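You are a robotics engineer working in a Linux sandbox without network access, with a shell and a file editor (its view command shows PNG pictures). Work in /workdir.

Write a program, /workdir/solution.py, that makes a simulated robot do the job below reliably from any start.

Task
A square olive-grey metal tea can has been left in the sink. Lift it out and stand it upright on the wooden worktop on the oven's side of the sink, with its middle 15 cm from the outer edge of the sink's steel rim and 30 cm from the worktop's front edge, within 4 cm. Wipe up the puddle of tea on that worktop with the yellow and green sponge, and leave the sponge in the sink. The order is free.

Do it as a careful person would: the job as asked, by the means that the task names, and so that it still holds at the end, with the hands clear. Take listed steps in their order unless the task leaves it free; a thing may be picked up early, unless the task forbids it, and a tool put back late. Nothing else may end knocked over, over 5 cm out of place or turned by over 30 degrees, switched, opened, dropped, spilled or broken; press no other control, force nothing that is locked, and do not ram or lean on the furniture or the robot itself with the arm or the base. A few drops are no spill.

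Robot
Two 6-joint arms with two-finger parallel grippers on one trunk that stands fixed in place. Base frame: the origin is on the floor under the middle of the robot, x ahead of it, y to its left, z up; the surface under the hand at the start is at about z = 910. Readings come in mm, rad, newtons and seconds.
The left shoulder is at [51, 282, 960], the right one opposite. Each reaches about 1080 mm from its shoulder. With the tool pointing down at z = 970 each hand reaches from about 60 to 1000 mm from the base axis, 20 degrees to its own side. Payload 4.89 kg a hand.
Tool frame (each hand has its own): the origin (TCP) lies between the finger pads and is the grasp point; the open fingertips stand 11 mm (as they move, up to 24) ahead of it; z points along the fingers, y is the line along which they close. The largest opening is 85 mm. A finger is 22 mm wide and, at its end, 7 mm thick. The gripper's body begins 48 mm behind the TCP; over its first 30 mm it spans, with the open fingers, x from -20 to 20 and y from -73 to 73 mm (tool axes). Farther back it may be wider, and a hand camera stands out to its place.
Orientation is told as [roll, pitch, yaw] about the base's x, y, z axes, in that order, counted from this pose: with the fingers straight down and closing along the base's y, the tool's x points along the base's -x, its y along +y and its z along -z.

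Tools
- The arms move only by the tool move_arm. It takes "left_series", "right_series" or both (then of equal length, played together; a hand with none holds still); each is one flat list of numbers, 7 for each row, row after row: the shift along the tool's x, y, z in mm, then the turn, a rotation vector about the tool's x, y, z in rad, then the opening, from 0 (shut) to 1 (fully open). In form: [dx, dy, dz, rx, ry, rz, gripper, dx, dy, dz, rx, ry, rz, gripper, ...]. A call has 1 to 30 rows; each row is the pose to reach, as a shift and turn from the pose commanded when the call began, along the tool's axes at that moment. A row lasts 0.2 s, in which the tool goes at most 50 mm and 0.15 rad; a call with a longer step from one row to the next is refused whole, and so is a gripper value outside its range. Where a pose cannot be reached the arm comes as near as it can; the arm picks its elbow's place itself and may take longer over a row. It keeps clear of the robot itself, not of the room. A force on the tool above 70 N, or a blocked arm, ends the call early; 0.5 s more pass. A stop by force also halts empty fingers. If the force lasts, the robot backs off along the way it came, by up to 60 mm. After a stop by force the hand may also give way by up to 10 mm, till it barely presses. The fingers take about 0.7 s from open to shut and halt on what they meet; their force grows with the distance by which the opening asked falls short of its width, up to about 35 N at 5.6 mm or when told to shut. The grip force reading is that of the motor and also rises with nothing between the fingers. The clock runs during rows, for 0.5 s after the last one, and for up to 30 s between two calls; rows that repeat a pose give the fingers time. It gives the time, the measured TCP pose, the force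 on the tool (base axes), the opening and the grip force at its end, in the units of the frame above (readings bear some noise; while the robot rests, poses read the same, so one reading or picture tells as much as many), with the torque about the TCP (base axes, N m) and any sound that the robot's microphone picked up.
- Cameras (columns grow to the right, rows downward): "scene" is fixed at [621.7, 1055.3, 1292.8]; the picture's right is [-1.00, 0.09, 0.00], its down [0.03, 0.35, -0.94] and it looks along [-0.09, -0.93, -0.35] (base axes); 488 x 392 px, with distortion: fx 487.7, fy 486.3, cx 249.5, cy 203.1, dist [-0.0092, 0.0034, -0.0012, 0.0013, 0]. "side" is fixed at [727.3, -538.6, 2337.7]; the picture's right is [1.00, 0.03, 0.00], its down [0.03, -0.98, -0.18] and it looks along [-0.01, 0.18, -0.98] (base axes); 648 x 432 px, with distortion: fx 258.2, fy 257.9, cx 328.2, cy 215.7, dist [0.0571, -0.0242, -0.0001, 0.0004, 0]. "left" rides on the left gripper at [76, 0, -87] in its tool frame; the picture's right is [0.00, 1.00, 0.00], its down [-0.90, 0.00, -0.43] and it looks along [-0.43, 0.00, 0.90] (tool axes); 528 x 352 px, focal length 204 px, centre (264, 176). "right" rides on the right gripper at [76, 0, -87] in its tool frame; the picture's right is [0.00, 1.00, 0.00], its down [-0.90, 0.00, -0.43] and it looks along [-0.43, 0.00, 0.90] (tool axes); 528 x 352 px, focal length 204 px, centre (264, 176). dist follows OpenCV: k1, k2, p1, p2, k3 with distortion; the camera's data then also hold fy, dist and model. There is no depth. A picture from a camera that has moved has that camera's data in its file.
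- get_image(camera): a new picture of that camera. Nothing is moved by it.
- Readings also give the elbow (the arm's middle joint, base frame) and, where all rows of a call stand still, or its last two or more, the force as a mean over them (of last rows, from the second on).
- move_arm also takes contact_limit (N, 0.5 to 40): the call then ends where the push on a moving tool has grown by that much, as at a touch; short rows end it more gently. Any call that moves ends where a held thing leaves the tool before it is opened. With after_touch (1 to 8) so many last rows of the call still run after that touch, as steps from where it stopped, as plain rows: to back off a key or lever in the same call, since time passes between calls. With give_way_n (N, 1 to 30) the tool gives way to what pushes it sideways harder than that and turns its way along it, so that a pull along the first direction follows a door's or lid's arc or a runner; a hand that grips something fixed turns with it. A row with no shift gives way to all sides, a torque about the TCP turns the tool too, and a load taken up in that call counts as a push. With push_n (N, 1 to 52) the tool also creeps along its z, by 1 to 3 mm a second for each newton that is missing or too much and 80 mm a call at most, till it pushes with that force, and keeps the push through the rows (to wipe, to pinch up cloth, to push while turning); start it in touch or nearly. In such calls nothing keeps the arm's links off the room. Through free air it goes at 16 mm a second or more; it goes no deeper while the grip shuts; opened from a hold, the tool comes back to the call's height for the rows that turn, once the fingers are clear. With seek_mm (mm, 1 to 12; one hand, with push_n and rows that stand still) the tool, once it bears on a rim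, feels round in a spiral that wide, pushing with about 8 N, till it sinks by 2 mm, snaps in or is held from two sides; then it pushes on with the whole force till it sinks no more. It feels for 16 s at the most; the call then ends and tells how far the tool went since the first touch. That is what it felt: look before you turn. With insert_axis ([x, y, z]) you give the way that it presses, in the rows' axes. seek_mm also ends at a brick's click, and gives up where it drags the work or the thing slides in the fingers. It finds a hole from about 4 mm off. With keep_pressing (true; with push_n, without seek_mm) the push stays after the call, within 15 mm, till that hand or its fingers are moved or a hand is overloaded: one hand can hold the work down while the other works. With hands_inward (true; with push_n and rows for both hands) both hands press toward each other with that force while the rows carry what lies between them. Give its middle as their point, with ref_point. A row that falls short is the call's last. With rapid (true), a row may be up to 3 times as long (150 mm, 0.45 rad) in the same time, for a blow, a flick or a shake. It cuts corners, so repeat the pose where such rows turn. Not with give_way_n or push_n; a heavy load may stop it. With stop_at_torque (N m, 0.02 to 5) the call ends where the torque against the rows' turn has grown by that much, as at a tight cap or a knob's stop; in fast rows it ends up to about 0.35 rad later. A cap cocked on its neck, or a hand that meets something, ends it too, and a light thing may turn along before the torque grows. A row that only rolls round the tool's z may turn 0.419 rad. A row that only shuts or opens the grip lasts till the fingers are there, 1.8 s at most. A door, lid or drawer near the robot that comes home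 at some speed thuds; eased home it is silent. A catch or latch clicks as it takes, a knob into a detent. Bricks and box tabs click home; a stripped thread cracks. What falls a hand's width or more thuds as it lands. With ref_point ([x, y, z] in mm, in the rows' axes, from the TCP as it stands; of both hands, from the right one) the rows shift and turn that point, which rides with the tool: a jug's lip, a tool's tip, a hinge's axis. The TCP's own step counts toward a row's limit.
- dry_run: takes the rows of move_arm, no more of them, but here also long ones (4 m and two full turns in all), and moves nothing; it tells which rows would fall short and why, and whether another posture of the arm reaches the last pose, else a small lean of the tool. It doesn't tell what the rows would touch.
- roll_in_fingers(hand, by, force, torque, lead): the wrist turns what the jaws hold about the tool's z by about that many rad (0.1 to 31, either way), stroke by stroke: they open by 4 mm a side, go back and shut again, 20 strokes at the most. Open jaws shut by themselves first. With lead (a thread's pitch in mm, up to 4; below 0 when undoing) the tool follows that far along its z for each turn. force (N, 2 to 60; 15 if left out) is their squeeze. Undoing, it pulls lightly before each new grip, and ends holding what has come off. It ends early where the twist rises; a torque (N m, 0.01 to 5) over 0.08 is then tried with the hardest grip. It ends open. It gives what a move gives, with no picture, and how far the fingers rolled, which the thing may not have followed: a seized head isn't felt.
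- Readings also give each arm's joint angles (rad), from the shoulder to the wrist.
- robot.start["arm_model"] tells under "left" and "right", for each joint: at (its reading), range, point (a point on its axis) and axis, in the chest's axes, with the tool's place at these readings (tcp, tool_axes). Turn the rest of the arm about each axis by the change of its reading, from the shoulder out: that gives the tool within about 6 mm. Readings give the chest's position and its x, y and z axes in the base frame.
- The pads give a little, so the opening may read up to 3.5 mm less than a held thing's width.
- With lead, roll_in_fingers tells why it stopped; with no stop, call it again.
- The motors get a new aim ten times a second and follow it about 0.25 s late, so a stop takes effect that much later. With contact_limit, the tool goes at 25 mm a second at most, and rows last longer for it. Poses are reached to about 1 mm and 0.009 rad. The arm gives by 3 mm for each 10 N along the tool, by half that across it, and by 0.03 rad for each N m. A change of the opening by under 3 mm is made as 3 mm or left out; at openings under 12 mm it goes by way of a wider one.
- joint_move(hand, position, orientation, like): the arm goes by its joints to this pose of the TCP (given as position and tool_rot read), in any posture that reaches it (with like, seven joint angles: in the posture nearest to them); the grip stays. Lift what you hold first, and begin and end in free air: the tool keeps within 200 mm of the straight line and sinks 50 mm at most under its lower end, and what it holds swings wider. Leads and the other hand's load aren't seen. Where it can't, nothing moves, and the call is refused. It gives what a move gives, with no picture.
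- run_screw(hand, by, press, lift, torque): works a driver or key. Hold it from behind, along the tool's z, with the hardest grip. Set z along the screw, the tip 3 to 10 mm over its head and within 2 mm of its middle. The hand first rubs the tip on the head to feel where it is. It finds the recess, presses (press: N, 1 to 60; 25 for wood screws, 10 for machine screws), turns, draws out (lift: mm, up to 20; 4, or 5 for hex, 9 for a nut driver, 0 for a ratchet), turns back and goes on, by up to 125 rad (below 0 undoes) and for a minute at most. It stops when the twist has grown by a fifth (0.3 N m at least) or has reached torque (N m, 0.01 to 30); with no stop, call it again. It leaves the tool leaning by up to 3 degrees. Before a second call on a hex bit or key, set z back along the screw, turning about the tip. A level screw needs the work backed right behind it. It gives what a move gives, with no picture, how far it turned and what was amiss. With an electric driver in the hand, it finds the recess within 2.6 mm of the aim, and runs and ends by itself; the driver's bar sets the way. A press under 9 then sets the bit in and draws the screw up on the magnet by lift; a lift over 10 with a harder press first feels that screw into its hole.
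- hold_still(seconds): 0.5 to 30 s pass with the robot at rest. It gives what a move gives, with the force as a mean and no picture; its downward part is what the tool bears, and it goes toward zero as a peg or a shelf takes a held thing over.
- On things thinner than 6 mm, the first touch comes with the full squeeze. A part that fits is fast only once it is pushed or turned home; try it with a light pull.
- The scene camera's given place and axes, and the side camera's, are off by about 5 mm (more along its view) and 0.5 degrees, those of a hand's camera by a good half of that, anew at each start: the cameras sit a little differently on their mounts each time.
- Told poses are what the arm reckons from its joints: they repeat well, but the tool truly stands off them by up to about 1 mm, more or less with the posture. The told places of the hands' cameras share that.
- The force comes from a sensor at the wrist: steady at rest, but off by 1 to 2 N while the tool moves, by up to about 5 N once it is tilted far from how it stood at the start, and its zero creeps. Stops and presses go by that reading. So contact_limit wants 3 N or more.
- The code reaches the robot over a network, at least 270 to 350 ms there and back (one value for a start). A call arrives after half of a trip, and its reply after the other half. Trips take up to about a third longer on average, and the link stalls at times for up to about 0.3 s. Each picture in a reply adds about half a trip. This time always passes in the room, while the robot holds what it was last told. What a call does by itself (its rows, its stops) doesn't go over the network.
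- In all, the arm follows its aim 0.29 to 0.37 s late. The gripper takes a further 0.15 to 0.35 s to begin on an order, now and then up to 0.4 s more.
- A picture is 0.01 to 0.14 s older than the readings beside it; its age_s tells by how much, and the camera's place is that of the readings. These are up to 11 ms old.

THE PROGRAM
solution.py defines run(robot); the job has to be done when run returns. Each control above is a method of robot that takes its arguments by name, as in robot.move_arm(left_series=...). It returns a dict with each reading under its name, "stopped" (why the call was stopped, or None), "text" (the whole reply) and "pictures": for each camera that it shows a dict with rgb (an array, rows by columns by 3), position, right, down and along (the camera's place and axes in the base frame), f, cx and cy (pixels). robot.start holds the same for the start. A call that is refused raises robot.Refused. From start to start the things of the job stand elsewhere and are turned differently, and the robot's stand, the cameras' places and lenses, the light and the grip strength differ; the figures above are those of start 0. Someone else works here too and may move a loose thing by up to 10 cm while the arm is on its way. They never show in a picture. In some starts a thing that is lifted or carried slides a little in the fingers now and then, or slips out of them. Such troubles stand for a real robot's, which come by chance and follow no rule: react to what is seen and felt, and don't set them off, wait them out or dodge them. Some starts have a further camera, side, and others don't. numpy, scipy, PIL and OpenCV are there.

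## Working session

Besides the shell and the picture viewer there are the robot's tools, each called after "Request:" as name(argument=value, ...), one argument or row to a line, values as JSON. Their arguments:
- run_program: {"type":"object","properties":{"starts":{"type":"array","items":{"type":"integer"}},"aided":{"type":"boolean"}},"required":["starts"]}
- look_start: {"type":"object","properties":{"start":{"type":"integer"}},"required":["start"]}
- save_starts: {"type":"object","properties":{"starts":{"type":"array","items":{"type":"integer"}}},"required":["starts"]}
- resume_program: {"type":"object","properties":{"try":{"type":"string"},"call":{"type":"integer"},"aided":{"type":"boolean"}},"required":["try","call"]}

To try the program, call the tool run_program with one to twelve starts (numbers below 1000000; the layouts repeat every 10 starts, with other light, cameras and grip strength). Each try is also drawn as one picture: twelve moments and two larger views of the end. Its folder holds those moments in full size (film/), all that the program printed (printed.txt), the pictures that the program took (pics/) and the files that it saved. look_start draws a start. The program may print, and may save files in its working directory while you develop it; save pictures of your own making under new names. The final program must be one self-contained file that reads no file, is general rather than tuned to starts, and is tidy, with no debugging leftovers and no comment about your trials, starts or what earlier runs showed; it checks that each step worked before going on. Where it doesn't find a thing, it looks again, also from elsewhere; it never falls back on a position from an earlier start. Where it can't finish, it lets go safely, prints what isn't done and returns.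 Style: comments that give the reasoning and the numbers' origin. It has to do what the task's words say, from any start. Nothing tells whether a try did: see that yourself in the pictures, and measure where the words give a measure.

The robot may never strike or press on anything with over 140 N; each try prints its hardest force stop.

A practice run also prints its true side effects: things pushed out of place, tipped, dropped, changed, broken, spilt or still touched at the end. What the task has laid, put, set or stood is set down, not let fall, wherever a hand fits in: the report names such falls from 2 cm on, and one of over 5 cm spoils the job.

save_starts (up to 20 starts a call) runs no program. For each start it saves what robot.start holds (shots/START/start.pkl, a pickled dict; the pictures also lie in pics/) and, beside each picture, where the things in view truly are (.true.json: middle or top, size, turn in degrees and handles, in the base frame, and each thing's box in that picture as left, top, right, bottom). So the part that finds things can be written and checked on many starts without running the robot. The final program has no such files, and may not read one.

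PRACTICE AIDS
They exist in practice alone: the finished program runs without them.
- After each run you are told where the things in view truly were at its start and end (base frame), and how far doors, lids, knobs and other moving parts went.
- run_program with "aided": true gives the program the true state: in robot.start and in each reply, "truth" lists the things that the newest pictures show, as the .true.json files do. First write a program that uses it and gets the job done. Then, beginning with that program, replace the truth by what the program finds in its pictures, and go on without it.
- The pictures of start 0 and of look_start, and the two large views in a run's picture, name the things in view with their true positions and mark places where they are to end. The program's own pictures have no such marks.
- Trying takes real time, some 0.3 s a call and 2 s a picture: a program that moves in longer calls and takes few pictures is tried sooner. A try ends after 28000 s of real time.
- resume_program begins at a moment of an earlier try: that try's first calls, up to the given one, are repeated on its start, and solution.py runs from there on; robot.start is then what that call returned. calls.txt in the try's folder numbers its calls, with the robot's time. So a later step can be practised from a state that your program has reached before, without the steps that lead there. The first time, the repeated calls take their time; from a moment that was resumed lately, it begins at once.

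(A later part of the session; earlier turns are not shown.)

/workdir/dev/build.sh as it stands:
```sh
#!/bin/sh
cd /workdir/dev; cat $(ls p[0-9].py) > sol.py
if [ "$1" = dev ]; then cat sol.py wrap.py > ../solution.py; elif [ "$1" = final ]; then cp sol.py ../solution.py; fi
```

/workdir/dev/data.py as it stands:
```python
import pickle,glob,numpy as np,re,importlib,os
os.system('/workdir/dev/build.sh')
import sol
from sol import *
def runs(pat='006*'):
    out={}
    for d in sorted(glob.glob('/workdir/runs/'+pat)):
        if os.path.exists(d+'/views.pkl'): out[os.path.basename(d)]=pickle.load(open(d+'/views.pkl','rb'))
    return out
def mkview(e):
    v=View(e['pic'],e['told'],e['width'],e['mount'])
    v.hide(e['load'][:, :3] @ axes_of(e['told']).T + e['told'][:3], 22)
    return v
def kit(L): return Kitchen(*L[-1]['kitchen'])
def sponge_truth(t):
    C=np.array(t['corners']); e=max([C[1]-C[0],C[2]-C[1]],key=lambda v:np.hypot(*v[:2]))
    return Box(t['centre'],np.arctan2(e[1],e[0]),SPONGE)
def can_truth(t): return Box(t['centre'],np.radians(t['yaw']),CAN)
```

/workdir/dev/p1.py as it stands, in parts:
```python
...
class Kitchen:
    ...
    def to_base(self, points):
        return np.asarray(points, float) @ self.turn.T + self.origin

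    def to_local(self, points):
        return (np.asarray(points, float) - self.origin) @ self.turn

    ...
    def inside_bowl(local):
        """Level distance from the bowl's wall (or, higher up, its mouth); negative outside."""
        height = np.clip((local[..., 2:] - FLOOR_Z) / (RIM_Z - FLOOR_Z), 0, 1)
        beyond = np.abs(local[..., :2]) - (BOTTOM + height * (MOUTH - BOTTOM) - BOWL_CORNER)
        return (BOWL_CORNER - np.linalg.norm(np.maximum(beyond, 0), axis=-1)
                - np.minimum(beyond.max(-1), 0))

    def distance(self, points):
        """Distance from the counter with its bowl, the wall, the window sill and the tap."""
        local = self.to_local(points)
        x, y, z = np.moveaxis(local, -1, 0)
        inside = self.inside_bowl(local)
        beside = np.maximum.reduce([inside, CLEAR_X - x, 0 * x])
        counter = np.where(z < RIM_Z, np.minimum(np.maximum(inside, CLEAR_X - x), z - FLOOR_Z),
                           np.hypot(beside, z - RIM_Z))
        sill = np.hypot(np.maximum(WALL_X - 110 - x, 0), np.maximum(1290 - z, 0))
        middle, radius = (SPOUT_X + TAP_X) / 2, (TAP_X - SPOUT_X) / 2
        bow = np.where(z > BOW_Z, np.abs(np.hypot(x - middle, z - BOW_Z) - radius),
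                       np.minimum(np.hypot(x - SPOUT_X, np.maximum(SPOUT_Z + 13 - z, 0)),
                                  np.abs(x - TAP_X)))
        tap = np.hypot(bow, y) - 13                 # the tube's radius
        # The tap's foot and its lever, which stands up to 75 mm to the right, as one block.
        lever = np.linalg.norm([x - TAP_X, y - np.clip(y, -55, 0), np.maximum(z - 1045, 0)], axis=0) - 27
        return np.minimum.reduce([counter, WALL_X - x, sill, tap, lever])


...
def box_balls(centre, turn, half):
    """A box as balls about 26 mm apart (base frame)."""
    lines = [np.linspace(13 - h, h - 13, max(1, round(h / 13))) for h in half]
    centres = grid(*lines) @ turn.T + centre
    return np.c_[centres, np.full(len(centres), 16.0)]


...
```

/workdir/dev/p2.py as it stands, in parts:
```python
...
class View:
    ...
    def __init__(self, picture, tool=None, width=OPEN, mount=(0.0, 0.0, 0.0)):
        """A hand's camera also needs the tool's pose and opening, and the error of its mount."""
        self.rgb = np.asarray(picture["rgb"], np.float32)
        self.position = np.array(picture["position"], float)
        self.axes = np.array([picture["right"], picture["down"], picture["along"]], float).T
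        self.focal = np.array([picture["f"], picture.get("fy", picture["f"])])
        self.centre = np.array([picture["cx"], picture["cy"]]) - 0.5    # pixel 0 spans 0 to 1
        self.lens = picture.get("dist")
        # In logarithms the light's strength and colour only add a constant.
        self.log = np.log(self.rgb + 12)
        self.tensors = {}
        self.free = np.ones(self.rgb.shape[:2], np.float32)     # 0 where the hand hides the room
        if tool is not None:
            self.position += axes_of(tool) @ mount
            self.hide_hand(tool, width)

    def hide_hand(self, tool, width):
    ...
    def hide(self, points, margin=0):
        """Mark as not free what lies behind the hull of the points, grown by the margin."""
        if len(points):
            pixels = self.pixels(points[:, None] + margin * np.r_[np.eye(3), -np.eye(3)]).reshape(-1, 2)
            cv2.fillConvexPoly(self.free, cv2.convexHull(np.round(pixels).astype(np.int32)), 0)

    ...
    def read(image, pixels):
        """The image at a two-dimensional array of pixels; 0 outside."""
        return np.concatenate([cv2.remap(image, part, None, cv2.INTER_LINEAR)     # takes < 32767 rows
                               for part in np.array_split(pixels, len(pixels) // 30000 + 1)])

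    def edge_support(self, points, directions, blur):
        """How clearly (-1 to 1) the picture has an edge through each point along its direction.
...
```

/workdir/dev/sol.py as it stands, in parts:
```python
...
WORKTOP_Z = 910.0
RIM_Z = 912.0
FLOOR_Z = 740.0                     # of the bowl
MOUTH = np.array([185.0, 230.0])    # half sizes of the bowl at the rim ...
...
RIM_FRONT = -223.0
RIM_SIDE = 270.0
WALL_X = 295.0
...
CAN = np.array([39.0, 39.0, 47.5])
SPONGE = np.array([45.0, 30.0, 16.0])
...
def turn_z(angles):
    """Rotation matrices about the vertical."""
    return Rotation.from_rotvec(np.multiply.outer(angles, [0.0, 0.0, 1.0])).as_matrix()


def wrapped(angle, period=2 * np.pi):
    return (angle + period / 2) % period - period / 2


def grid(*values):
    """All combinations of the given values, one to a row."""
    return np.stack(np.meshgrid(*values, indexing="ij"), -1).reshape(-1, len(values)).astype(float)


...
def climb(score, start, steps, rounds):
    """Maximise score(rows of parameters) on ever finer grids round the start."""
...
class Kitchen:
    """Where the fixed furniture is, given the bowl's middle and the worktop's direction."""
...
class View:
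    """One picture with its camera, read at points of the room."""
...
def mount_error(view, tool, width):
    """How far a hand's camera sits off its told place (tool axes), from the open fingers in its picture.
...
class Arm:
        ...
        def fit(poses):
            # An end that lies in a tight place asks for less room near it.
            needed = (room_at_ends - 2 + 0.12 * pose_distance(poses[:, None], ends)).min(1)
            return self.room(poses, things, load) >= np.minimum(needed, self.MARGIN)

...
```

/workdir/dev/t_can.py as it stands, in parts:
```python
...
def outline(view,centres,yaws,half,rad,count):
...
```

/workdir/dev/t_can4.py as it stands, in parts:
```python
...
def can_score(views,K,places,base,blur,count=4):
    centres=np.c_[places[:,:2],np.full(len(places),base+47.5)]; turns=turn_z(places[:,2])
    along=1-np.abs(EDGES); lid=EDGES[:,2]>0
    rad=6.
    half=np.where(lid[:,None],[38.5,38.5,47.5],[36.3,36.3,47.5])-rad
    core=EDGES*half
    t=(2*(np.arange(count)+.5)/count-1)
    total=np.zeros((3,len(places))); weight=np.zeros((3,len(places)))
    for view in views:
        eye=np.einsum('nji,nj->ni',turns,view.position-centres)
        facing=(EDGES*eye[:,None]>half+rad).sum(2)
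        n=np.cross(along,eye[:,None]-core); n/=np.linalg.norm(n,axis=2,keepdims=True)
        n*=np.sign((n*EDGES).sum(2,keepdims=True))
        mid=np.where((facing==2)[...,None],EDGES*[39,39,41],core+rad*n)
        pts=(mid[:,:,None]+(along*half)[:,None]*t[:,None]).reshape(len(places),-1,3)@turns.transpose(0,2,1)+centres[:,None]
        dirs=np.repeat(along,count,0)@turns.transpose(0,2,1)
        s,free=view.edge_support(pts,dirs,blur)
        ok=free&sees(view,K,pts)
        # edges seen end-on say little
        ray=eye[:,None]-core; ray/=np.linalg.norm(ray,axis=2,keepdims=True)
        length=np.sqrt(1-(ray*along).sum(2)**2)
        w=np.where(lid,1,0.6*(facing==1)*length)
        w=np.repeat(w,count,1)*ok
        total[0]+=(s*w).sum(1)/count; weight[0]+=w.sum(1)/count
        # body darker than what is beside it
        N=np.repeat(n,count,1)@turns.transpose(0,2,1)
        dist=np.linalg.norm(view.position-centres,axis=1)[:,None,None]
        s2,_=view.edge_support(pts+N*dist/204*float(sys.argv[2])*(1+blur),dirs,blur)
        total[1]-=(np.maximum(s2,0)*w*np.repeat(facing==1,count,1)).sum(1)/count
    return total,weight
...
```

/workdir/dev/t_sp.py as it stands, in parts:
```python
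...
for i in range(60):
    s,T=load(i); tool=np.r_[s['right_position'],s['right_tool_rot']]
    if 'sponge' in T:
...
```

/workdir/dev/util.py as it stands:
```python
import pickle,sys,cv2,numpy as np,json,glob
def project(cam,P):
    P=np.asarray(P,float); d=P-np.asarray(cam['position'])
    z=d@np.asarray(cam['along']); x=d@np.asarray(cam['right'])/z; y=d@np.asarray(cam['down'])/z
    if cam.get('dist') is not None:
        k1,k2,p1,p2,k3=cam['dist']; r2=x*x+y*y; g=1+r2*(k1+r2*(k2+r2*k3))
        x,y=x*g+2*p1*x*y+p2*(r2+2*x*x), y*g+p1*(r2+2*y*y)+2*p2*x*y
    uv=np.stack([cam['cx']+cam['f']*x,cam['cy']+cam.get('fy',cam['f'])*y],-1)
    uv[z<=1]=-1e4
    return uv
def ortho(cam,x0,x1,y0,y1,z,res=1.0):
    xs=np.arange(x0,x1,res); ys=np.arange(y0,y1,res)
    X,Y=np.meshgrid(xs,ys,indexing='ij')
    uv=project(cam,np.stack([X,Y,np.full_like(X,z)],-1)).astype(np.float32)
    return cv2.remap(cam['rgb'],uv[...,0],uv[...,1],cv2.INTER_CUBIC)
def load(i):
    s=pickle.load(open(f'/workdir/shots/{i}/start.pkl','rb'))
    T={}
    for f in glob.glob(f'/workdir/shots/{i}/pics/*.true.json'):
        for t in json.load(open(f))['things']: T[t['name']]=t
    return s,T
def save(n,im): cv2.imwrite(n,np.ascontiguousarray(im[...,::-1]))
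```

View /workdir/dev/c.png

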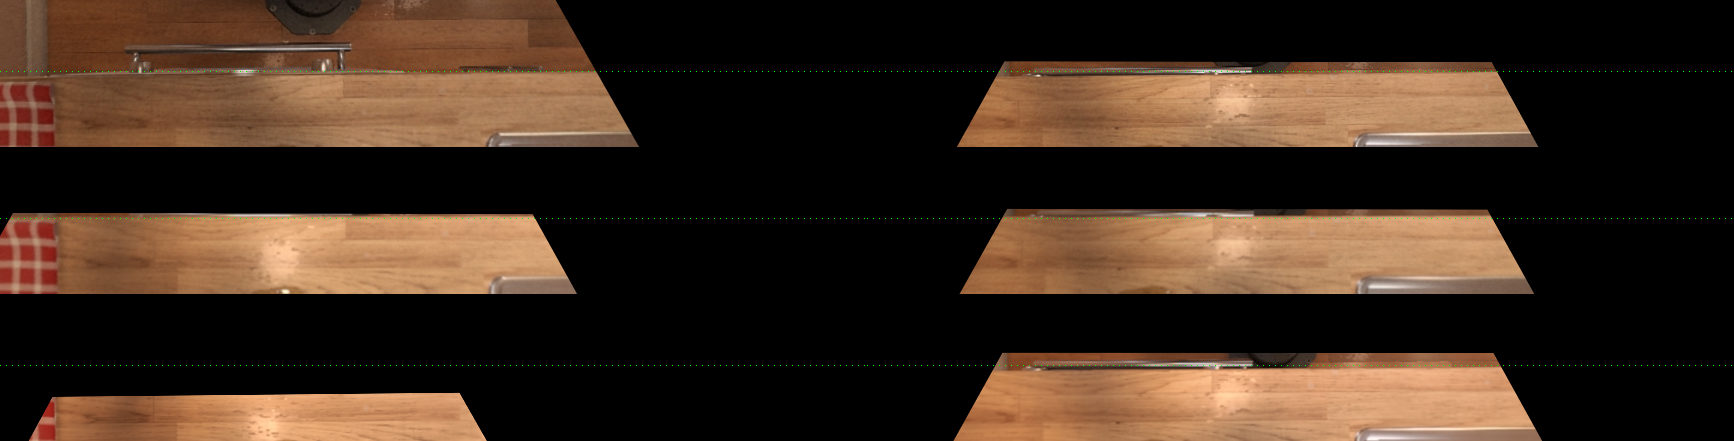

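```bash
cd /workdir/dev; cat > p3.py <<'EOF'


def find_front_edge(views, kitchen):
    """x of the worktop's front edge beside the sink; None if it isn't in view.

    It is the first long line ahead of the rim: farther out come the oven's handle and the floor.
    """
    xs = np.arange(RIM_FRONT - 25, RIM_FRONT - 170, -1)
    lines = kitchen.to_base(grid(xs, np.arange(-700, -100, 10), [WORKTOP_Z])).reshape(len(xs), -1, 3)
    total, count = 0, 0
    for view in views:
        sides = [view.pixels(lines + way * kitchen.turn[:, 0]) for way in (-3, 3)]
        free = np.minimum(*[view.read(view.free, side) for side in sides]) > 0.99
        step = np.linalg.norm(view.read(view.log, sides[0]) - view.read(view.log, sides[1]), axis=2)
        total, count = total + (step * free).sum(1), count + free.sum(1)
    clear = total / np.maximum(count, 20) > 0.3     # the joints between the staves reach half of that
    return xs[np.argmax(clear)] - 3 if clear.any() else None


class Box:
    """The can or the sponge where it was seen: its middle, its yaw and its half sizes."""

    def __init__(self, centre, yaw, half):
        self.centre, self.yaw, self.half = np.array(centre, float), yaw, half

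    def balls(self):
        return box_balls(self.centre, turn_z(self.yaw), self.half)

    def in_sink(self):
        return self.centre[2] < RIM_Z


# A box's twelve edges: -1 or 1 tells on which sides each one lies, 0 along which axis it runs.
EDGES = np.array([np.roll([0, a, b], k) for k in range(3) for a in (-1, 1) for b in (-1, 1)], float)
ALONG = 1 - np.abs(EDGES)
ROUNDING = 6.0      # radius of the can's and the sponge's edges


def box_edges(view, centres, turns, halves, count):
    """Points on the edges of boxes where this camera sees them curve away.

    For each box and point it gives the place, the edge's direction, the outward direction in the
    picture, and how many of the edge's two faces show: with one, it is part of the outline.
    """
    eye = np.einsum("nji,nj->ni", turns, view.position - centres)[:, None]
    cores = EDGES * (halves - ROUNDING)
    outward = np.cross(ALONG, eye - cores)
    outward *= np.sign((outward * EDGES).sum(2, keepdims=True)) / np.linalg.norm(outward, axis=2, keepdims=True)
    shown = (EDGES * eye > halves).sum(2)
    middles = cores + ROUNDING * np.where((shown == 2)[..., None], EDGES * 0.7, outward)
    shares = (2 * np.arange(count) + 1 - count) / count
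    points = middles[:, :, None] + (ALONG * (halves - ROUNDING))[:, None] * shares[:, None]
    back = turns.transpose(0, 2, 1)
    return (points.reshape(len(centres), -1, 3) @ back + centres[:, None], np.repeat(ALONG, count, 0) @ back,
            np.repeat(outward, count, 1) @ back, np.repeat(shown, count, 1))


def best_box(score, centres, yaws, half):
    """The best fitting box and its score: tries the centres and yaws, then refines the best few."""
    if not len(centres):
        return None, 0.0
    rough = np.array([score(centres, turn_z(np.full(len(centres), yaw)), False) for yaw in yaws])
    left, found = rough.max(0), []
    for _ in range(5):
        k = np.argmax(left)
        left[np.linalg.norm(centres - centres[k], axis=1) < 20] = -np.inf
        z = centres[k, 2]
        (x, y, yaw), quality = climb(
            lambda places: score(places * [1, 1, 0] + [0, 0, z], turn_z(places[:, 2]), True),
            [*centres[k, :2], yaws[np.argmax(rough[:, k])]], (3, 3, 0.05), 4)
        found.append((Box([x, y, z], yaw, half), quality))
    return max(found, key=lambda fit: fit[1])


def find_can(views, kitchen, spots):
    """The can, if it stands on one of the spots, by its edges: its lid mirrors all sorts of colours."""
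    of_lid = EDGES[:, 2] > 0
    halves = CAN - np.where(of_lid[:, None], [0.5, 0.5, 0], [2.7, 2.7, 0])  # the lid laps over the body

    def score(centres, turns, fine):
        count, total, weight = (8 if fine else 3), 0, 0
        for view in views:
            points, directions, _, shown = box_edges(view, centres, turns, halves, count)
            support, free = view.edge_support(points, directions, 0.5 if fine else 1.5)
            # The dark body's edges show less well, and not at all between two of its faces.
            weights = np.where(np.repeat(of_lid, count), 1, 0.5 * (shown == 1)) / count
            weights = weights * free * kitchen.in_sight(view.position, points)
            total, weight = total + (support * weights).sum(1), weight + weights.sum(1)
        return total / (weight + 1.5)       # so that an edge or two alone can't score high

    centres = spots + [0, 0, CAN[2]]
    in_view = np.any([view.read(view.free, view.pixels(centres[None]))[0] > 0 for view in views], axis=0)
    return best_box(score, centres[in_view], np.radians(np.arange(0, 90, 10)), CAN)


def find_sponge(views, kitchen, spots):
    """The sponge, if it lies on one of the spots: the box whose outline just holds its colours."""
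    def score(centres, turns, fine):
        total, weight = 0, 0
        for view in views:
            points, _, outward, shown = box_edges(view, centres, turns, SPONGE, 6)
            inner, outer = (view.pixels(points + way * outward * (3 if fine else 7)) for way in (-1, 1))
            weights = ((shown == 1) * kitchen.in_sight(view.position, points)
                       * (np.minimum(view.read(view.free, inner), view.read(view.free, outer)) > 0.99)) / 6
            step = view.read(view.spongy, inner) - view.read(view.spongy, outer)
            total, weight = total + (step * weights).sum(1), weight + weights.sum(1)
        return total / (weight + 1.5)

    centres = spots + [0, 0, SPONGE[2]]
    likely = np.any([view.read(view.spongy * view.free, view.pixels(centres[None]))[0] > 0.5 for view in views], axis=0)
    return best_box(score, centres[likely], np.radians(np.arange(0, 180, 15)), SPONGE)


def find_tea(views, kitchen):
    """Points of the oven's worktop, 3 mm apart, that are wet, and those that are seen to be dry.

    Tea takes 15 to 25 % of the blue out of the wood's colour, while grain and shadow dim blue and
    green alike. Where it mirrors the window it doesn't show, so any one view that shows it counts.
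    """
    xs, ys = np.arange(-300, WALL_X - 20, 3), np.arange(-1000, -RIM_SIDE - 6, 3)
    points = kitchen.to_base(grid(xs, ys, [WORKTOP_Z])).reshape(len(xs), -1, 3)
    lack = np.full(points.shape[:2], -np.inf)
    for view in views:
        pixels = view.pixels(points)
        free = ndimage.binary_erosion(view.read(view.free, pixels) > 0.99, iterations=2, border_value=1)
        if free.any():
            colour = view.read(view.log, pixels)
            blue = ndimage.gaussian_filter(colour[..., 2] - colour[..., 1], 1.0)
            blue -= np.median(blue[free])
            # Gloss and light tint the wood too, but over wide areas: compare within 180 mm as well.
            levels = np.clip(128 + 200 * blue * free, 0, 255).astype(np.uint8)
            around = (cv2.medianBlur(levels, 61) - 128.0) / 200
            lack = np.maximum(lack, np.where(free, np.minimum(around, 0) - blue, -np.inf))
    # A patch is tea if 60 square mm of it clearly lack blue; it reaches as far as some is lacking.
    patches, _ = ndimage.label(lack > 0.07)
    wet = (np.bincount(patches[lack > 0.12], minlength=patches.max() + 1) >= 7)[patches]
    return points[wet], points[np.isfinite(lack) & ~wet]
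EOF
python - <<'EOF'
s=open('p1.py').read()
s=s.replace('''    def distance(self, points):''','''    def in_sight(self, eye, points):
        """Whether the counter leaves the points open to view: those in the bowl through its mouth."""
        eye, points = self.to_local(eye), self.to_local(points)
        depth = RIM_Z - points[..., 2:]
        share = np.clip(depth / np.maximum(eye[2] - points[..., 2:], 1), 0, 1)
        return (depth[..., 0] < 5) | (self.inside_bowl(points + share * (eye - points)) > 3)

    def surfaces(self, step):
        """Spots where a thing can rest: on the bowl's floor, round the sink and on the oven's side."""
        floor = grid(np.arange(-MOUTH[0], MOUTH[0], step), np.arange(-MOUTH[1], MOUTH[1], step), [FLOOR_Z])
        top = grid(np.arange(-300, WALL_X - 25, step), np.arange(-1100, RIM_SIDE + 60, step), [WORKTOP_Z])
        return self.to_base(np.r_[floor[self.inside_bowl(floor) > 25], top[self.inside_bowl(top) < 0]])

    def distance(self, points):''')
open('p1.py','w').write(s)
s=open('p2.py').read()
s=s.replace('''        self.tensors = {}
''','''        self.tensors = {}
        # The sponge's green and its yellow both hold over 20 % more green than the mean of red and
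        # blue; wood, steel and the can come to 8 % at most. A warm or cold light doesn't change that.
        tint = cv2.GaussianBlur(self.log @ np.float32([-0.5, 1, -0.5]), (0, 0), 0.7)
        self.spongy = np.clip((tint - np.median(tint) - 0.1) / 0.1, 0, 1)
''')
open('p2.py','w').write(s)
EOF
cat > t_all.py <<'EOF'
from data import *
import sys,time
R=runs(sys.argv[2] if len(sys.argv)>2 else '006*')
def err(b,t,sym,e):
    if b is None: return '  none'
    d=turn_z(e['told'][5]).T@(b.centre-t.centre); return f'{d[0]:+.0f},{d[1]:+.0f},{np.degrees(wrapped(b.yaw-t.yaw,sym)):+.0f}'+('Z' if abs(d[2])>5 else '')
for name,L in R.items():
    K=kit(L); S=K.surfaces(8); line=name[9:].ljust(3); t0=time.time()
    if sys.argv[1]=='sponge':
      for ks in ((4,5),(9,),(14,),(15,16),(24,25)):
        vs=[mkview(L[k]) for k in ks]; e=L[ks[-1]]; t=sponge_truth(e['truth']['sponge'])
        b,q=find_sponge(vs,K,S); _,q2=find_sponge(vs,K,S[np.hypot(*(S-t.centre)[:,:2].T)>90])
        line+=f' | {q:.2f} v {q2:.2f} {err(b,t,np.pi,e)}'
    if sys.argv[1]=='can':
      S=S[K.to_local(S)[:,1]>-850]
      for ks in ((2,3),(17,),(18,),(21,),(22,23),(24,25)):
        vs=[mkview(L[k]) for k in ks]; e=L[ks[-1]]; t=can_truth(e['truth']['olive tea tin'])
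        b,q=find_can(vs,K,S); b2,q2=find_can(vs,K,S[np.hypot(*(S-t.centre)[:,:2].T)>60])
        line+=f' | {q:.2f} v {q2:.2f} {err(b,t,np.pi/2,e)}'
        if q2>0.35: line+=str(K.to_local(b2.centre).round().astype(int))
    if sys.argv[1]=='tea':
      line+=str(find_front_edge([mkview(L[k]) for k in (0,1,2,3,4,5)],K)+K.origin[0]+420*K.yaw)[:5]
      for ks in ((0,),(4,5),(6,),(11,),(22,23)):
        vs=[mkview(L[k]) for k in ks]; e=L[ks[-1]]
        for v in vs:
            if not len(e['load']): v.hide(sponge_truth(e['truth']['sponge']).balls()[:,:3],30)
            v.hide(can_truth(e['truth']['olive tea tin']).balls()[:,:3],30)
        wet,dry=find_tea(vs,K); w=K.to_local(wet)
        line+=f' | {len(wet)} '+(f'{w.min(0)[:2].round().astype(int)}{w.max(0)[:2].round().astype(int)}' if len(w) else '')
    print(line,f'{time.time()-t0:.0f}s',flush=True)
EOF
python t_all.py can > o.txt & sleep 2; python t_all.py sponge; python t_all.py tea; wait; cat o.txt
```

```text
1   | 0.70 v 0.00 +2,+0,+0 | 0.63 v 0.00 +1,+0,-1 | 0.69 v 0.00 +1,-0,-0 | 0.74 v 0.00 -2,-1,-0 | 0.79 v 0.00 -2,+1,-0 1s
10  | 0.77 v 0.00 +1,+3,+0 | 0.69 v 0.00 +1,+0,-0 | 0.74 v 0.00 +0,-1,-0 | 0.77 v 0.13 +1,+1,+1 | 0.74 v 0.00 +2,+0,-0 1s
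11  | 0.66 v 0.00 +3,-1,+4 | 0.61 v 0.00 -1,-1,-0 | 0.68 v 0.00 -1,-1,+1 | 0.82 v 0.00 +0,-2,+1 | 0.82 v 0.00 -2,+1,+0 1s
16  | 0.70 v 0.00 -4,-2,-0 | 0.59 v 0.00 -0,+1,+0 | 0.64 v 0.00 -1,+0,+0 | 0.82 v 0.00 +1,-1,-1 | 0.85 v 0.00 -1,-1,+0 1s
19  | 0.60 v 0.00 -0,+1,-1 | 0.67 v 0.00 -1,+1,-0 | 0.70 v 0.00 -0,+1,+0 | 0.78 v 0.00 +3,-1,+1 | 0.75 v 0.00 +2,-1,-1 1s
2   | 0.66 v 0.00 -3,+1,+0 | 0.60 v 0.00 -1,+1,+1 | 0.69 v 0.00 -2,-0,+0 | 0.81 v 0.00 +2,-1,-1 | 0.85 v 0.00 +1,-2,-1 1s
4   | 0.63 v 0.00 -0,-0,+3 | 0.62 v 0.00 -1,-2,-0 | 0.72 v 0.00 -1,-1,+0 | 0.79 v 0.00 +1,-0,+1 | 0.74 v 0.00 -0,-0,-0 1s
5   | 0.63 v 0.00 -0,+1,-0 | 0.73 v 0.00 -0,-0,-1 | 0.65 v 0.00 -0,-0,-1 | 0.76 v 0.00 +0,-1,-0 | 0.79 v 0.00 +0,-0,-2 1s
6   | 0.72 v 0.00 -2,-1,-2 | 0.59 v 0.00 -3,-0,-0 | 0.74 v 0.00 +0,-0,-1 | 0.83 v 0.00 +0,+1,-1 | 0.82 v 0.00 -0,+1,-0 1s
7   | 0.72 v 0.00 +1,-1,-1 | 0.74 v 0.00 +0,+1,+0 | 0.75 v 0.00 +1,+0,-0 | 0.82 v 0.00 +1,-1,-1 | 0.84 v 0.00 +1,-1,+0 1s
8   | 0.60 v 0.00 +3,-0,+2 | 0.63 v 0.00 -1,+0,+0 | 0.64 v 0.00 -1,+1,+0 | 0.78 v 0.00 +3,+0,+1 | 0.74 v 0.00 +3,-1,-0 1s
9   | 0.66 v 0.00 -1,-1,-1 | 0.71 v 0.00 -1,+0,+0 | 0.73 v 0.01 -0,-0,+0 | 0.84 v 0.00 +3,-3,+0 | 0.84 v 0.00 -0,-2,+0 1s
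1  381.3 | 441 [-201 -631][-141 -550] | 466 [-198 -631][-138 -553] | 452 [-198 -634][-138 -556] | 0  | 0  0s
10 328.5 | 360 [-204 -628][-144 -547] | 480 [-207 -628][-144 -547] | 462 [-207 -631][-144 -550] | 0  | 0  0s
11 378.0 | 180 [-198 -631][-141 -586] | 499 [-204 -631][-138 -550] | 474 [-201 -634][-138 -550] | 0  | 0  0s
16 427.9 | 407 [-198 -631][-138 -547] | 458 [-201 -628][-141 -547] | 460 [-198 -631][-135 -550] | 0  | 0  0s
19 430.6 | 475 [-210 -631][-144 -556] | 474 [-207 -625][-147 -544] | 454 [-207 -625][-147 -544] | 0  | 0  0s
2  378.2 | 431 [-195 -628][-135 -550] | 469 [-198 -628][-135 -544] | 440 [-195 -628][-135 -547] | 0  | 0  0s
4  378.9 | 371 [-195 -628][-135 -547] | 532 [-198 -631][-129 -547] | 455 [-195 -628][-135 -550] | 54 [-141 -466][ -90 -397] | 0  0s
5  379.8 | 1329 [-195 -697][ 231 -346] | 505 [-198 -631][-135 -550] | 483 [-198 -634][-135 -550] | 80 [-147 -478][ -87 -394] | 0  0s
6  430.0 | 369 [-204 -631][-141 -571] | 454 [-207 -631][-144 -550] | 457 [-207 -634][-144 -553] | 0  | 0  0s
7  328.8 | 386 [-198 -631][-135 -547] | 480 [-198 -628][-135 -547] | 480 [-195 -631][-132 -547] | 0  | 0  0s
8  429.5 | 593 [-207 -634][-138 -547] | 542 [-207 -631][-138 -547] | 499 [-207 -631][-144 -550] | 115 [-147 -490][ -81 -400] | 0  0s
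9  428.2 | 195 [-204 -631][-150 -592] | 460 [-210 -631][-150 -547] | 463 [-210 -628][-147 -550] | 0  | 0  0s
1   | 0.61 v 0.24 -1,+2,-2 | 0.54 v 0.26 -2,+2,+0 | 0.53 v 0.26 -2,+1,-2 | 0.49 v 0.36 -2,+1,-1[ -45 -178  788] | 0.55 v 0.26 -1,+0,-1 | 0.24 v 0.24 -55,+115,+10 12s
10  | 0.63 v 0.20 -0,+0,+0 | 0.54 v 0.18 -0,+1,-0 | 0.47 v 0.26 -0,+0,-0 | 0.40 v 0.32 +0,+2,+0 | 0.54 v 0.25 -1,+3,+1 | 0.27 v 0.27 -40,+117,+1 11s
11  | 0.62 v 0.19 -3,-0,-1 | 0.57 v 0.24 -1,+1,-0 | 0.53 v 0.25 -1,+1,-1 | 0.49 v 0.29 -2,+0,+1 | 0.57 v 0.25 -1,-3,+1 | 0.25 v 0.25 -45,+120,-10 8s
16  | 0.55 v 0.27 +1,+0,+3 | 0.50 v 0.25 +0,-1,-1 | 0.48 v 0.25 -1,-0,+2 | 0.47 v 0.24 -1,-1,-0 | 0.56 v 0.24 -1,+0,-1 | 0.28 v 0.28 -57,+314,+14Z 8s
19  | 0.52 v 0.21 +2,-0,+1 | 0.45 v 0.20 +1,+1,+1 | 0.43 v 0.27 +0,+1,-0 | 0.53 v 0.22 -0,+1,+0 | 0.56 v 0.30 -1,+2,-1 | 0.27 v 0.27 -49,+313,+16Z 8s
2   | 0.53 v 0.20 +1,-0,-1 | 0.51 v 0.24 -2,+3,-1 | 0.52 v 0.22 -2,+3,-1 | 0.41 v 0.23 -1,+3,-1 | 0.56 v 0.35 -2,-1,+1 | 0.25 v 0.25 -23,+312,+14Z 8s
4   | 0.59 v 0.23 -3,-0,+1 | 0.47 v 0.22 -2,+1,-0 | 0.47 v 0.21 -2,-0,-0 | 0.49 v 0.25 +0,+1,+0 | 0.55 v 0.23 -0,-0,+0 | 0.22 v 0.22 +27,+128,-28 12s
5   | 0.53 v 0.21 -2,+3,-1 | 0.48 v 0.26 +1,+0,-1 | 0.46 v 0.22 -1,-1,-0 | 0.44 v 0.23 +1,+0,-0 | 0.55 v 0.22 -0,-1,-0 | 0.22 v 0.22 -32,+121,-14 10s
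6   | 0.56 v 0.25 +0,+2,+2 | 0.49 v 0.23 -3,+0,-0 | 0.48 v 0.23 -2,+1,+1 | 0.49 v 0.27 -1,+2,-0 | 0.57 v 0.27 +0,+0,-0 | 0.23 v 0.23 -71,+316,-1Z 8s
7   | 0.52 v 0.21 +1,-0,+0 | 0.35 v 0.22 +1,+1,+2 | 0.45 v 0.23 -0,-1,+1 | 0.52 v 0.25 -0,-1,-0 | 0.55 v 0.33 +1,-3,-0 | 0.25 v 0.25 -61,+312,+44Z 11s
8   | 0.61 v 0.24 +2,+0,+1 | 0.59 v 0.24 +1,+1,+1 | 0.57 v 0.25 +1,+1,+0 | 0.45 v 0.29 -1,+2,-1 | 0.55 v 0.45 +0,-0,-1[  29 -151  787] | 0.22 v 0.22 -69,+512,+42Z 11s
9   | 0.50 v 0.21 -1,+1,+2 | 0.45 v 0.23 -0,-0,+0 | 0.45 v 0.23 +1,+1,-2 | 0.50 v 0.21 +1,-0,+0 | 0.53 v 0.24 +0,-1,-0 | 0.25 v 0.25 -52,+313,+14Z 9s
```

```bash
cd /workdir/dev; for d in ../runs/006_*; do echo $(basename $d) $(grep -o " w 4[0-9.]* [0-9.]*" $d/printed.txt | awk '{printf "%s/%s ",$2,$3}' | cut -d' ' -f1,2,3,8,10,12,15,18) '|' $(grep -o " w 7[0-9.]* [0-9.]*" $d/printed.txt | awk '{printf "%s/%s ",$2,$3}'); done; python - <<'EOF'
from util import *
names={}
for i in range(10):
    s,T=load(i); o=np.array(T['sink bowl inside']['centre'] if 'centre' in T['sink bowl inside'] else T['sink bowl inside']['top'])
    for n,t in T.items():
        c=t.get('centre',t.get('top'))
        if c is not None: names.setdefault(n,[]).append((np.round(np.array(c)-[o[0],o[1],0]).astype(int).tolist(),t.get('size')))
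for n,v in names.items(): print(n,len(v),v[0],v[-1])
a=[load(i)[0]['pictures'] for i in (8,0)]
im=np.hstack([cv2.resize(a[0]['scene']['rgb'],(600,482)),cv2.resize(a[1]['scene']['rgb'],(600,482)),cv2.resize(a[1]['side']['rgb'],(723,482))])
save('c.png',im)
EOF
```

```text
006_start1 46.8/7.8 46.0/5.2 46.0/5.8 46.4/6.5 46.4/7.2 46.4/6.9 46.0/5.8 46.0/5.8 | 77.6/24.1 77.6/23.9 77.6/23.7 77.6/23.5 77.6/23.8 77.6/23.2
006_start10 43.6/8.7 43.2/7.0 43.2/6.5 43.2/7.4 43.6/7.3 43.6/7.7 43.2/6.6 43.2/6.8 | 77.6/44.3 77.6/44.7 77.6/44.2 77.6/44.2 77.6/44.1 77.6/45.0
006_start11 45.1/7.8 44.9/5.5 44.9/6.2 45.1/7.2 45.1/7.0 45.1/7.8 44.9/5.5 44.9/6.4 | 77.5/29.2 77.5/29.4 77.5/29.0 77.5/29.6 77.5/29.7 77.5/29.7
006_start16 45.6/7.5 45.2/6.2 45.2/6.5 45.6/7.7 45.6/7.1 45.6/7.2 45.2/6.1 45.2/5.7 | 77.6/37.4 77.6/37.7 77.6/36.9 77.6/37.9 77.6/37.1 77.6/37.6 77.6/37.9
006_start19 45.9/7.7 45.5/6.1 45.5/5.8 45.5/6.8 45.5/6.9 45.5/6.9 45.5/6.1 45.5/6.2 | 77.9/38.4 77.5/37.1 77.5/37.2 77.5/37.4 77.5/36.9 77.5/37.0 77.5/37.1
006_start2 46.0/7.3 45.6/6.2 45.6/5.6 46.0/7.2 46.0/7.3 45.6/6.4 45.6/5.5 45.6/6.6 | 77.7/31.6 77.7/31.5 77.7/31.7 77.7/30.9 77.7/31.5 77.7/32.1
006_start4 46.0/7.1 45.6/5.2 45.6/6.0 46.0/6.9 46.0/6.7 46.0/7.0 45.6/5.4 45.6/5.9 | 77.5/43.5 77.5/43.8 77.5/43.9 77.5/43.3 77.5/43.2 77.5/43.0 77.5/43.7
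006_start5 45.2/7.9 44.8/5.3 44.8/5.5 45.2/7.2 45.2/7.6 45.2/7.1 44.8/5.9 44.8/5.5 | 77.6/42.5 77.6/42.3 77.6/42.5 77.6/42.8 77.6/42.4 77.6/42.8 77.6/42.8
006_start6 46.1/7.4 45.4/6.4 45.4/5.9 45.4/6.6 46.1/6.4 46.1/6.8 45.4/6.2 45.4/5.7 | 77.4/33.1 77.4/32.6 77.4/32.3 77.4/32.7 77.4/32.2 77.4/32.5 77.4/32.1
006_start7 46.1/7.4 45.1/6.2 45.1/6.3 45.6/7.4 45.6/7.1 45.1/5.8 45.1/6.8 45.1/7.1 | 77.5/30.5 77.5/30.5 77.5/30.5 77.5/30.3 77.5/30.4 77.5/30.2 77.5/30.0
006_start8 46.8/7.1 46.4/5.8 46.4/6.0 46.8/6.2 46.8/7.0 46.8/6.9 46.4/5.3 46.4/6.1 | 77.9/27.1 77.7/26.1 77.7/26.0 77.7/26.1 77.7/25.5 75.2/15.6
006_start9 45.2/8.2 44.8/5.8 44.8/5.9 45.2/7.0 45.2/7.3 45.2/7.2 44.8/6.5 44.8/6.2 | 77.9/41.5 77.5/40.1 77.5/40.1 77.5/39.7 77.5/39.8 77.5/39.6 77.5/39.8
olive tea tin 10 ([-65, -48, 787], [78.0, 78.0, 95.0]) ([119, -32, 787], [78.0, 78.0, 95.0])
right kitchen unit worktop 10 ([-5, -897, 910], [1197.0, 596.0]) ([-5, -897, 910], [1197.0, 596.0])
sponge 10 ([-19, -530, 926], None) ([-154, -726, 926], None)
sink bowl inside 10 ([0, 0, 740], [436.0, 346.0]) ([0, 0, 740], [436.0, 346.0])
tap spout 8 ([157, 0, 1182], None) ([157, 0, 1182], None)
tap lever 3 ([235, -60, 982], None) ([235, -60, 982], None)
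tea towel 1 ([-143, -1031, 913], None) ([-143, -1031, 913], None)
oven mode dial 9 ([-328, -495, 806], None) ([-328, -495, 806], None)
oven temperature dial 2 ([-328, -835, 806], None) ([-328, -835, 806], None)
bar of soap 1 ([-133, 410, 925], [87.0, 57.0, 30.0]) ([-133, 410, 925], [87.0, 57.0, 30.0])
kettle switch 1 ([-70, 593, 948], None) ([-70, 593, 948], None)
```

View /workdir/dev/c.png

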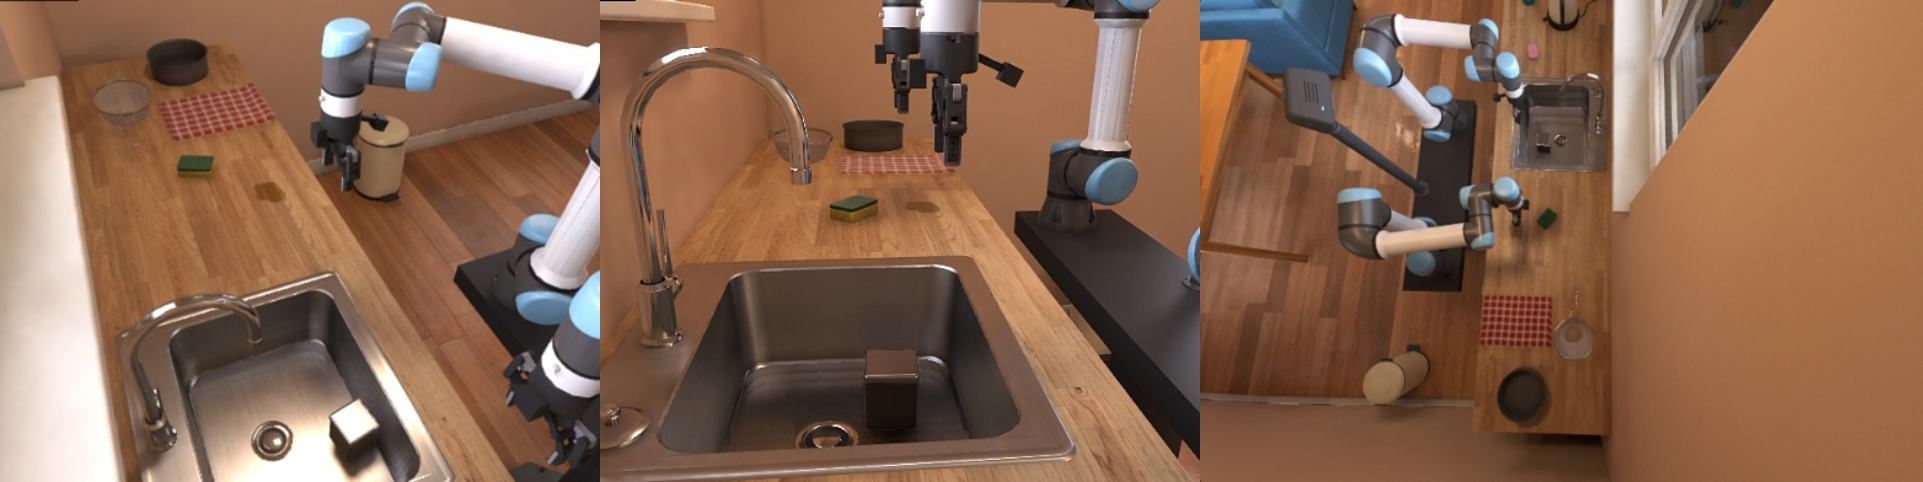

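```bash
cd /workdir/dev; python - <<'EOF'
s=open('p3.py').read()
s=s.replace('''        free = ndimage.binary_erosion(view.read(view.free, pixels) > 0.99, iterations=2, border_value=1)
''','''        free = ndimage.binary_erosion(view.read(view.free, pixels) > 0.99, iterations=2, border_value=1)
        free &= ~ndimage.binary_dilation(view.read(view.spongy, pixels) > 0.95, iterations=6)   # yellow lacks blue too
''')
s=s.replace("    return points[wet], points","    find_tea.lack=lack;find_tea.wet=wet\n    return points[wet], points")
open('p3.py','w').write(s)
EOF
cat > t_tea2.py <<'EOF'
from data import *
from util import load
tiles=[]
for i in range(60):
    s,T=load(i); tool=np.r_[s['right_position'],s['right_tool_rot']]
    o=T['sink bowl inside']; o=o.get('centre',o.get('top')); K=Kitchen(o[0],o[1],0)
    v=View(s['pictures']['right']); v=View(s['pictures']['right'],tool,85.,mount_error(v,tool,85.))
    wet,dry=find_tea([v],K); w=K.to_local(wet); true=(np.abs(w[:,:2]-[-170,-590])<[50,55]).all(1)
    P=K.to_base(grid(np.arange(-190,-150,3),np.arange(-620,-560,3),[910]))[None]
    print(f'{i}:{true.sum()}/{(~true).sum()}/{v.read(v.spongy,v.pixels(P)).max():.1f}',end='  ')
    if (~true).sum():
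        im=np.repeat(np.clip(128-600*find_tea.lack,0,255)[...,None],3,2).astype(np.uint8); im[find_tea.wet,0]=255
        tiles.append(np.vstack([cv2.resize(s['pictures']['right']['rgb'],(364,243)),cv2.resize(im,(364,288))]))
tiles=tiles[:10]
while len(tiles)%5: tiles.append(0*tiles[0])
cv2.imwrite('c.png',np.vstack([np.hstack(tiles[k:k+5]) for k in range(0,len(tiles),5)])[...,::-1])
EOF
python t_tea2.py
```

```text
0:416/0/0.0  1:444/0/0.0  2:430/0/0.0  3:226/0/0.0  4:370/0/0.2  5:260/389/0.1  6:381/0/0.1  7:388/0/0.0  8:593/0/0.3  9:201/0/0.0  10:361/0/0.1  11:177/0/0.0  12:462/0/0.2  13:397/0/0.0  14:455/0/0.7  15:452/0/0.1  16:419/0/0.0  17:323/0/0.2  18:578/0/0.4  19:482/0/0.2  20:469/0/0.0  21:446/0/0.1  22:356/0/0.1  23:287/0/0.1  24:216/0/0.0  25:502/0/0.2  26:0/0/0.0  27:371/2127/0.0  28:573/0/0.3  29:217/1247/0.0  30:389/0/0.0  31:164/0/0.0  32:364/0/0.0  33:251/0/0.2  34:406/0/0.2  35:398/0/0.0  36:256/0/0.0  37:400/0/0.0  38:596/0/0.4  39:234/0/0.0  40:424/0/0.1  41:112/0/0.0  42:467/0/0.1  43:326/1215/0.0  44:315/32/0.0  45:442/0/0.2  46:222/0/0.0  47:418/0/0.0  48:592/0/0.1  49:337/518/0.0  50:296/0/0.1  51:331/918/0.1  52:462/0/0.0  53:414/0/0.0  54:269/0/0.1  55:368/0/0.0  56:368/0/0.0  57:458/0/0.0  58:593/0/0.8  59:498/0/0.2  
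```

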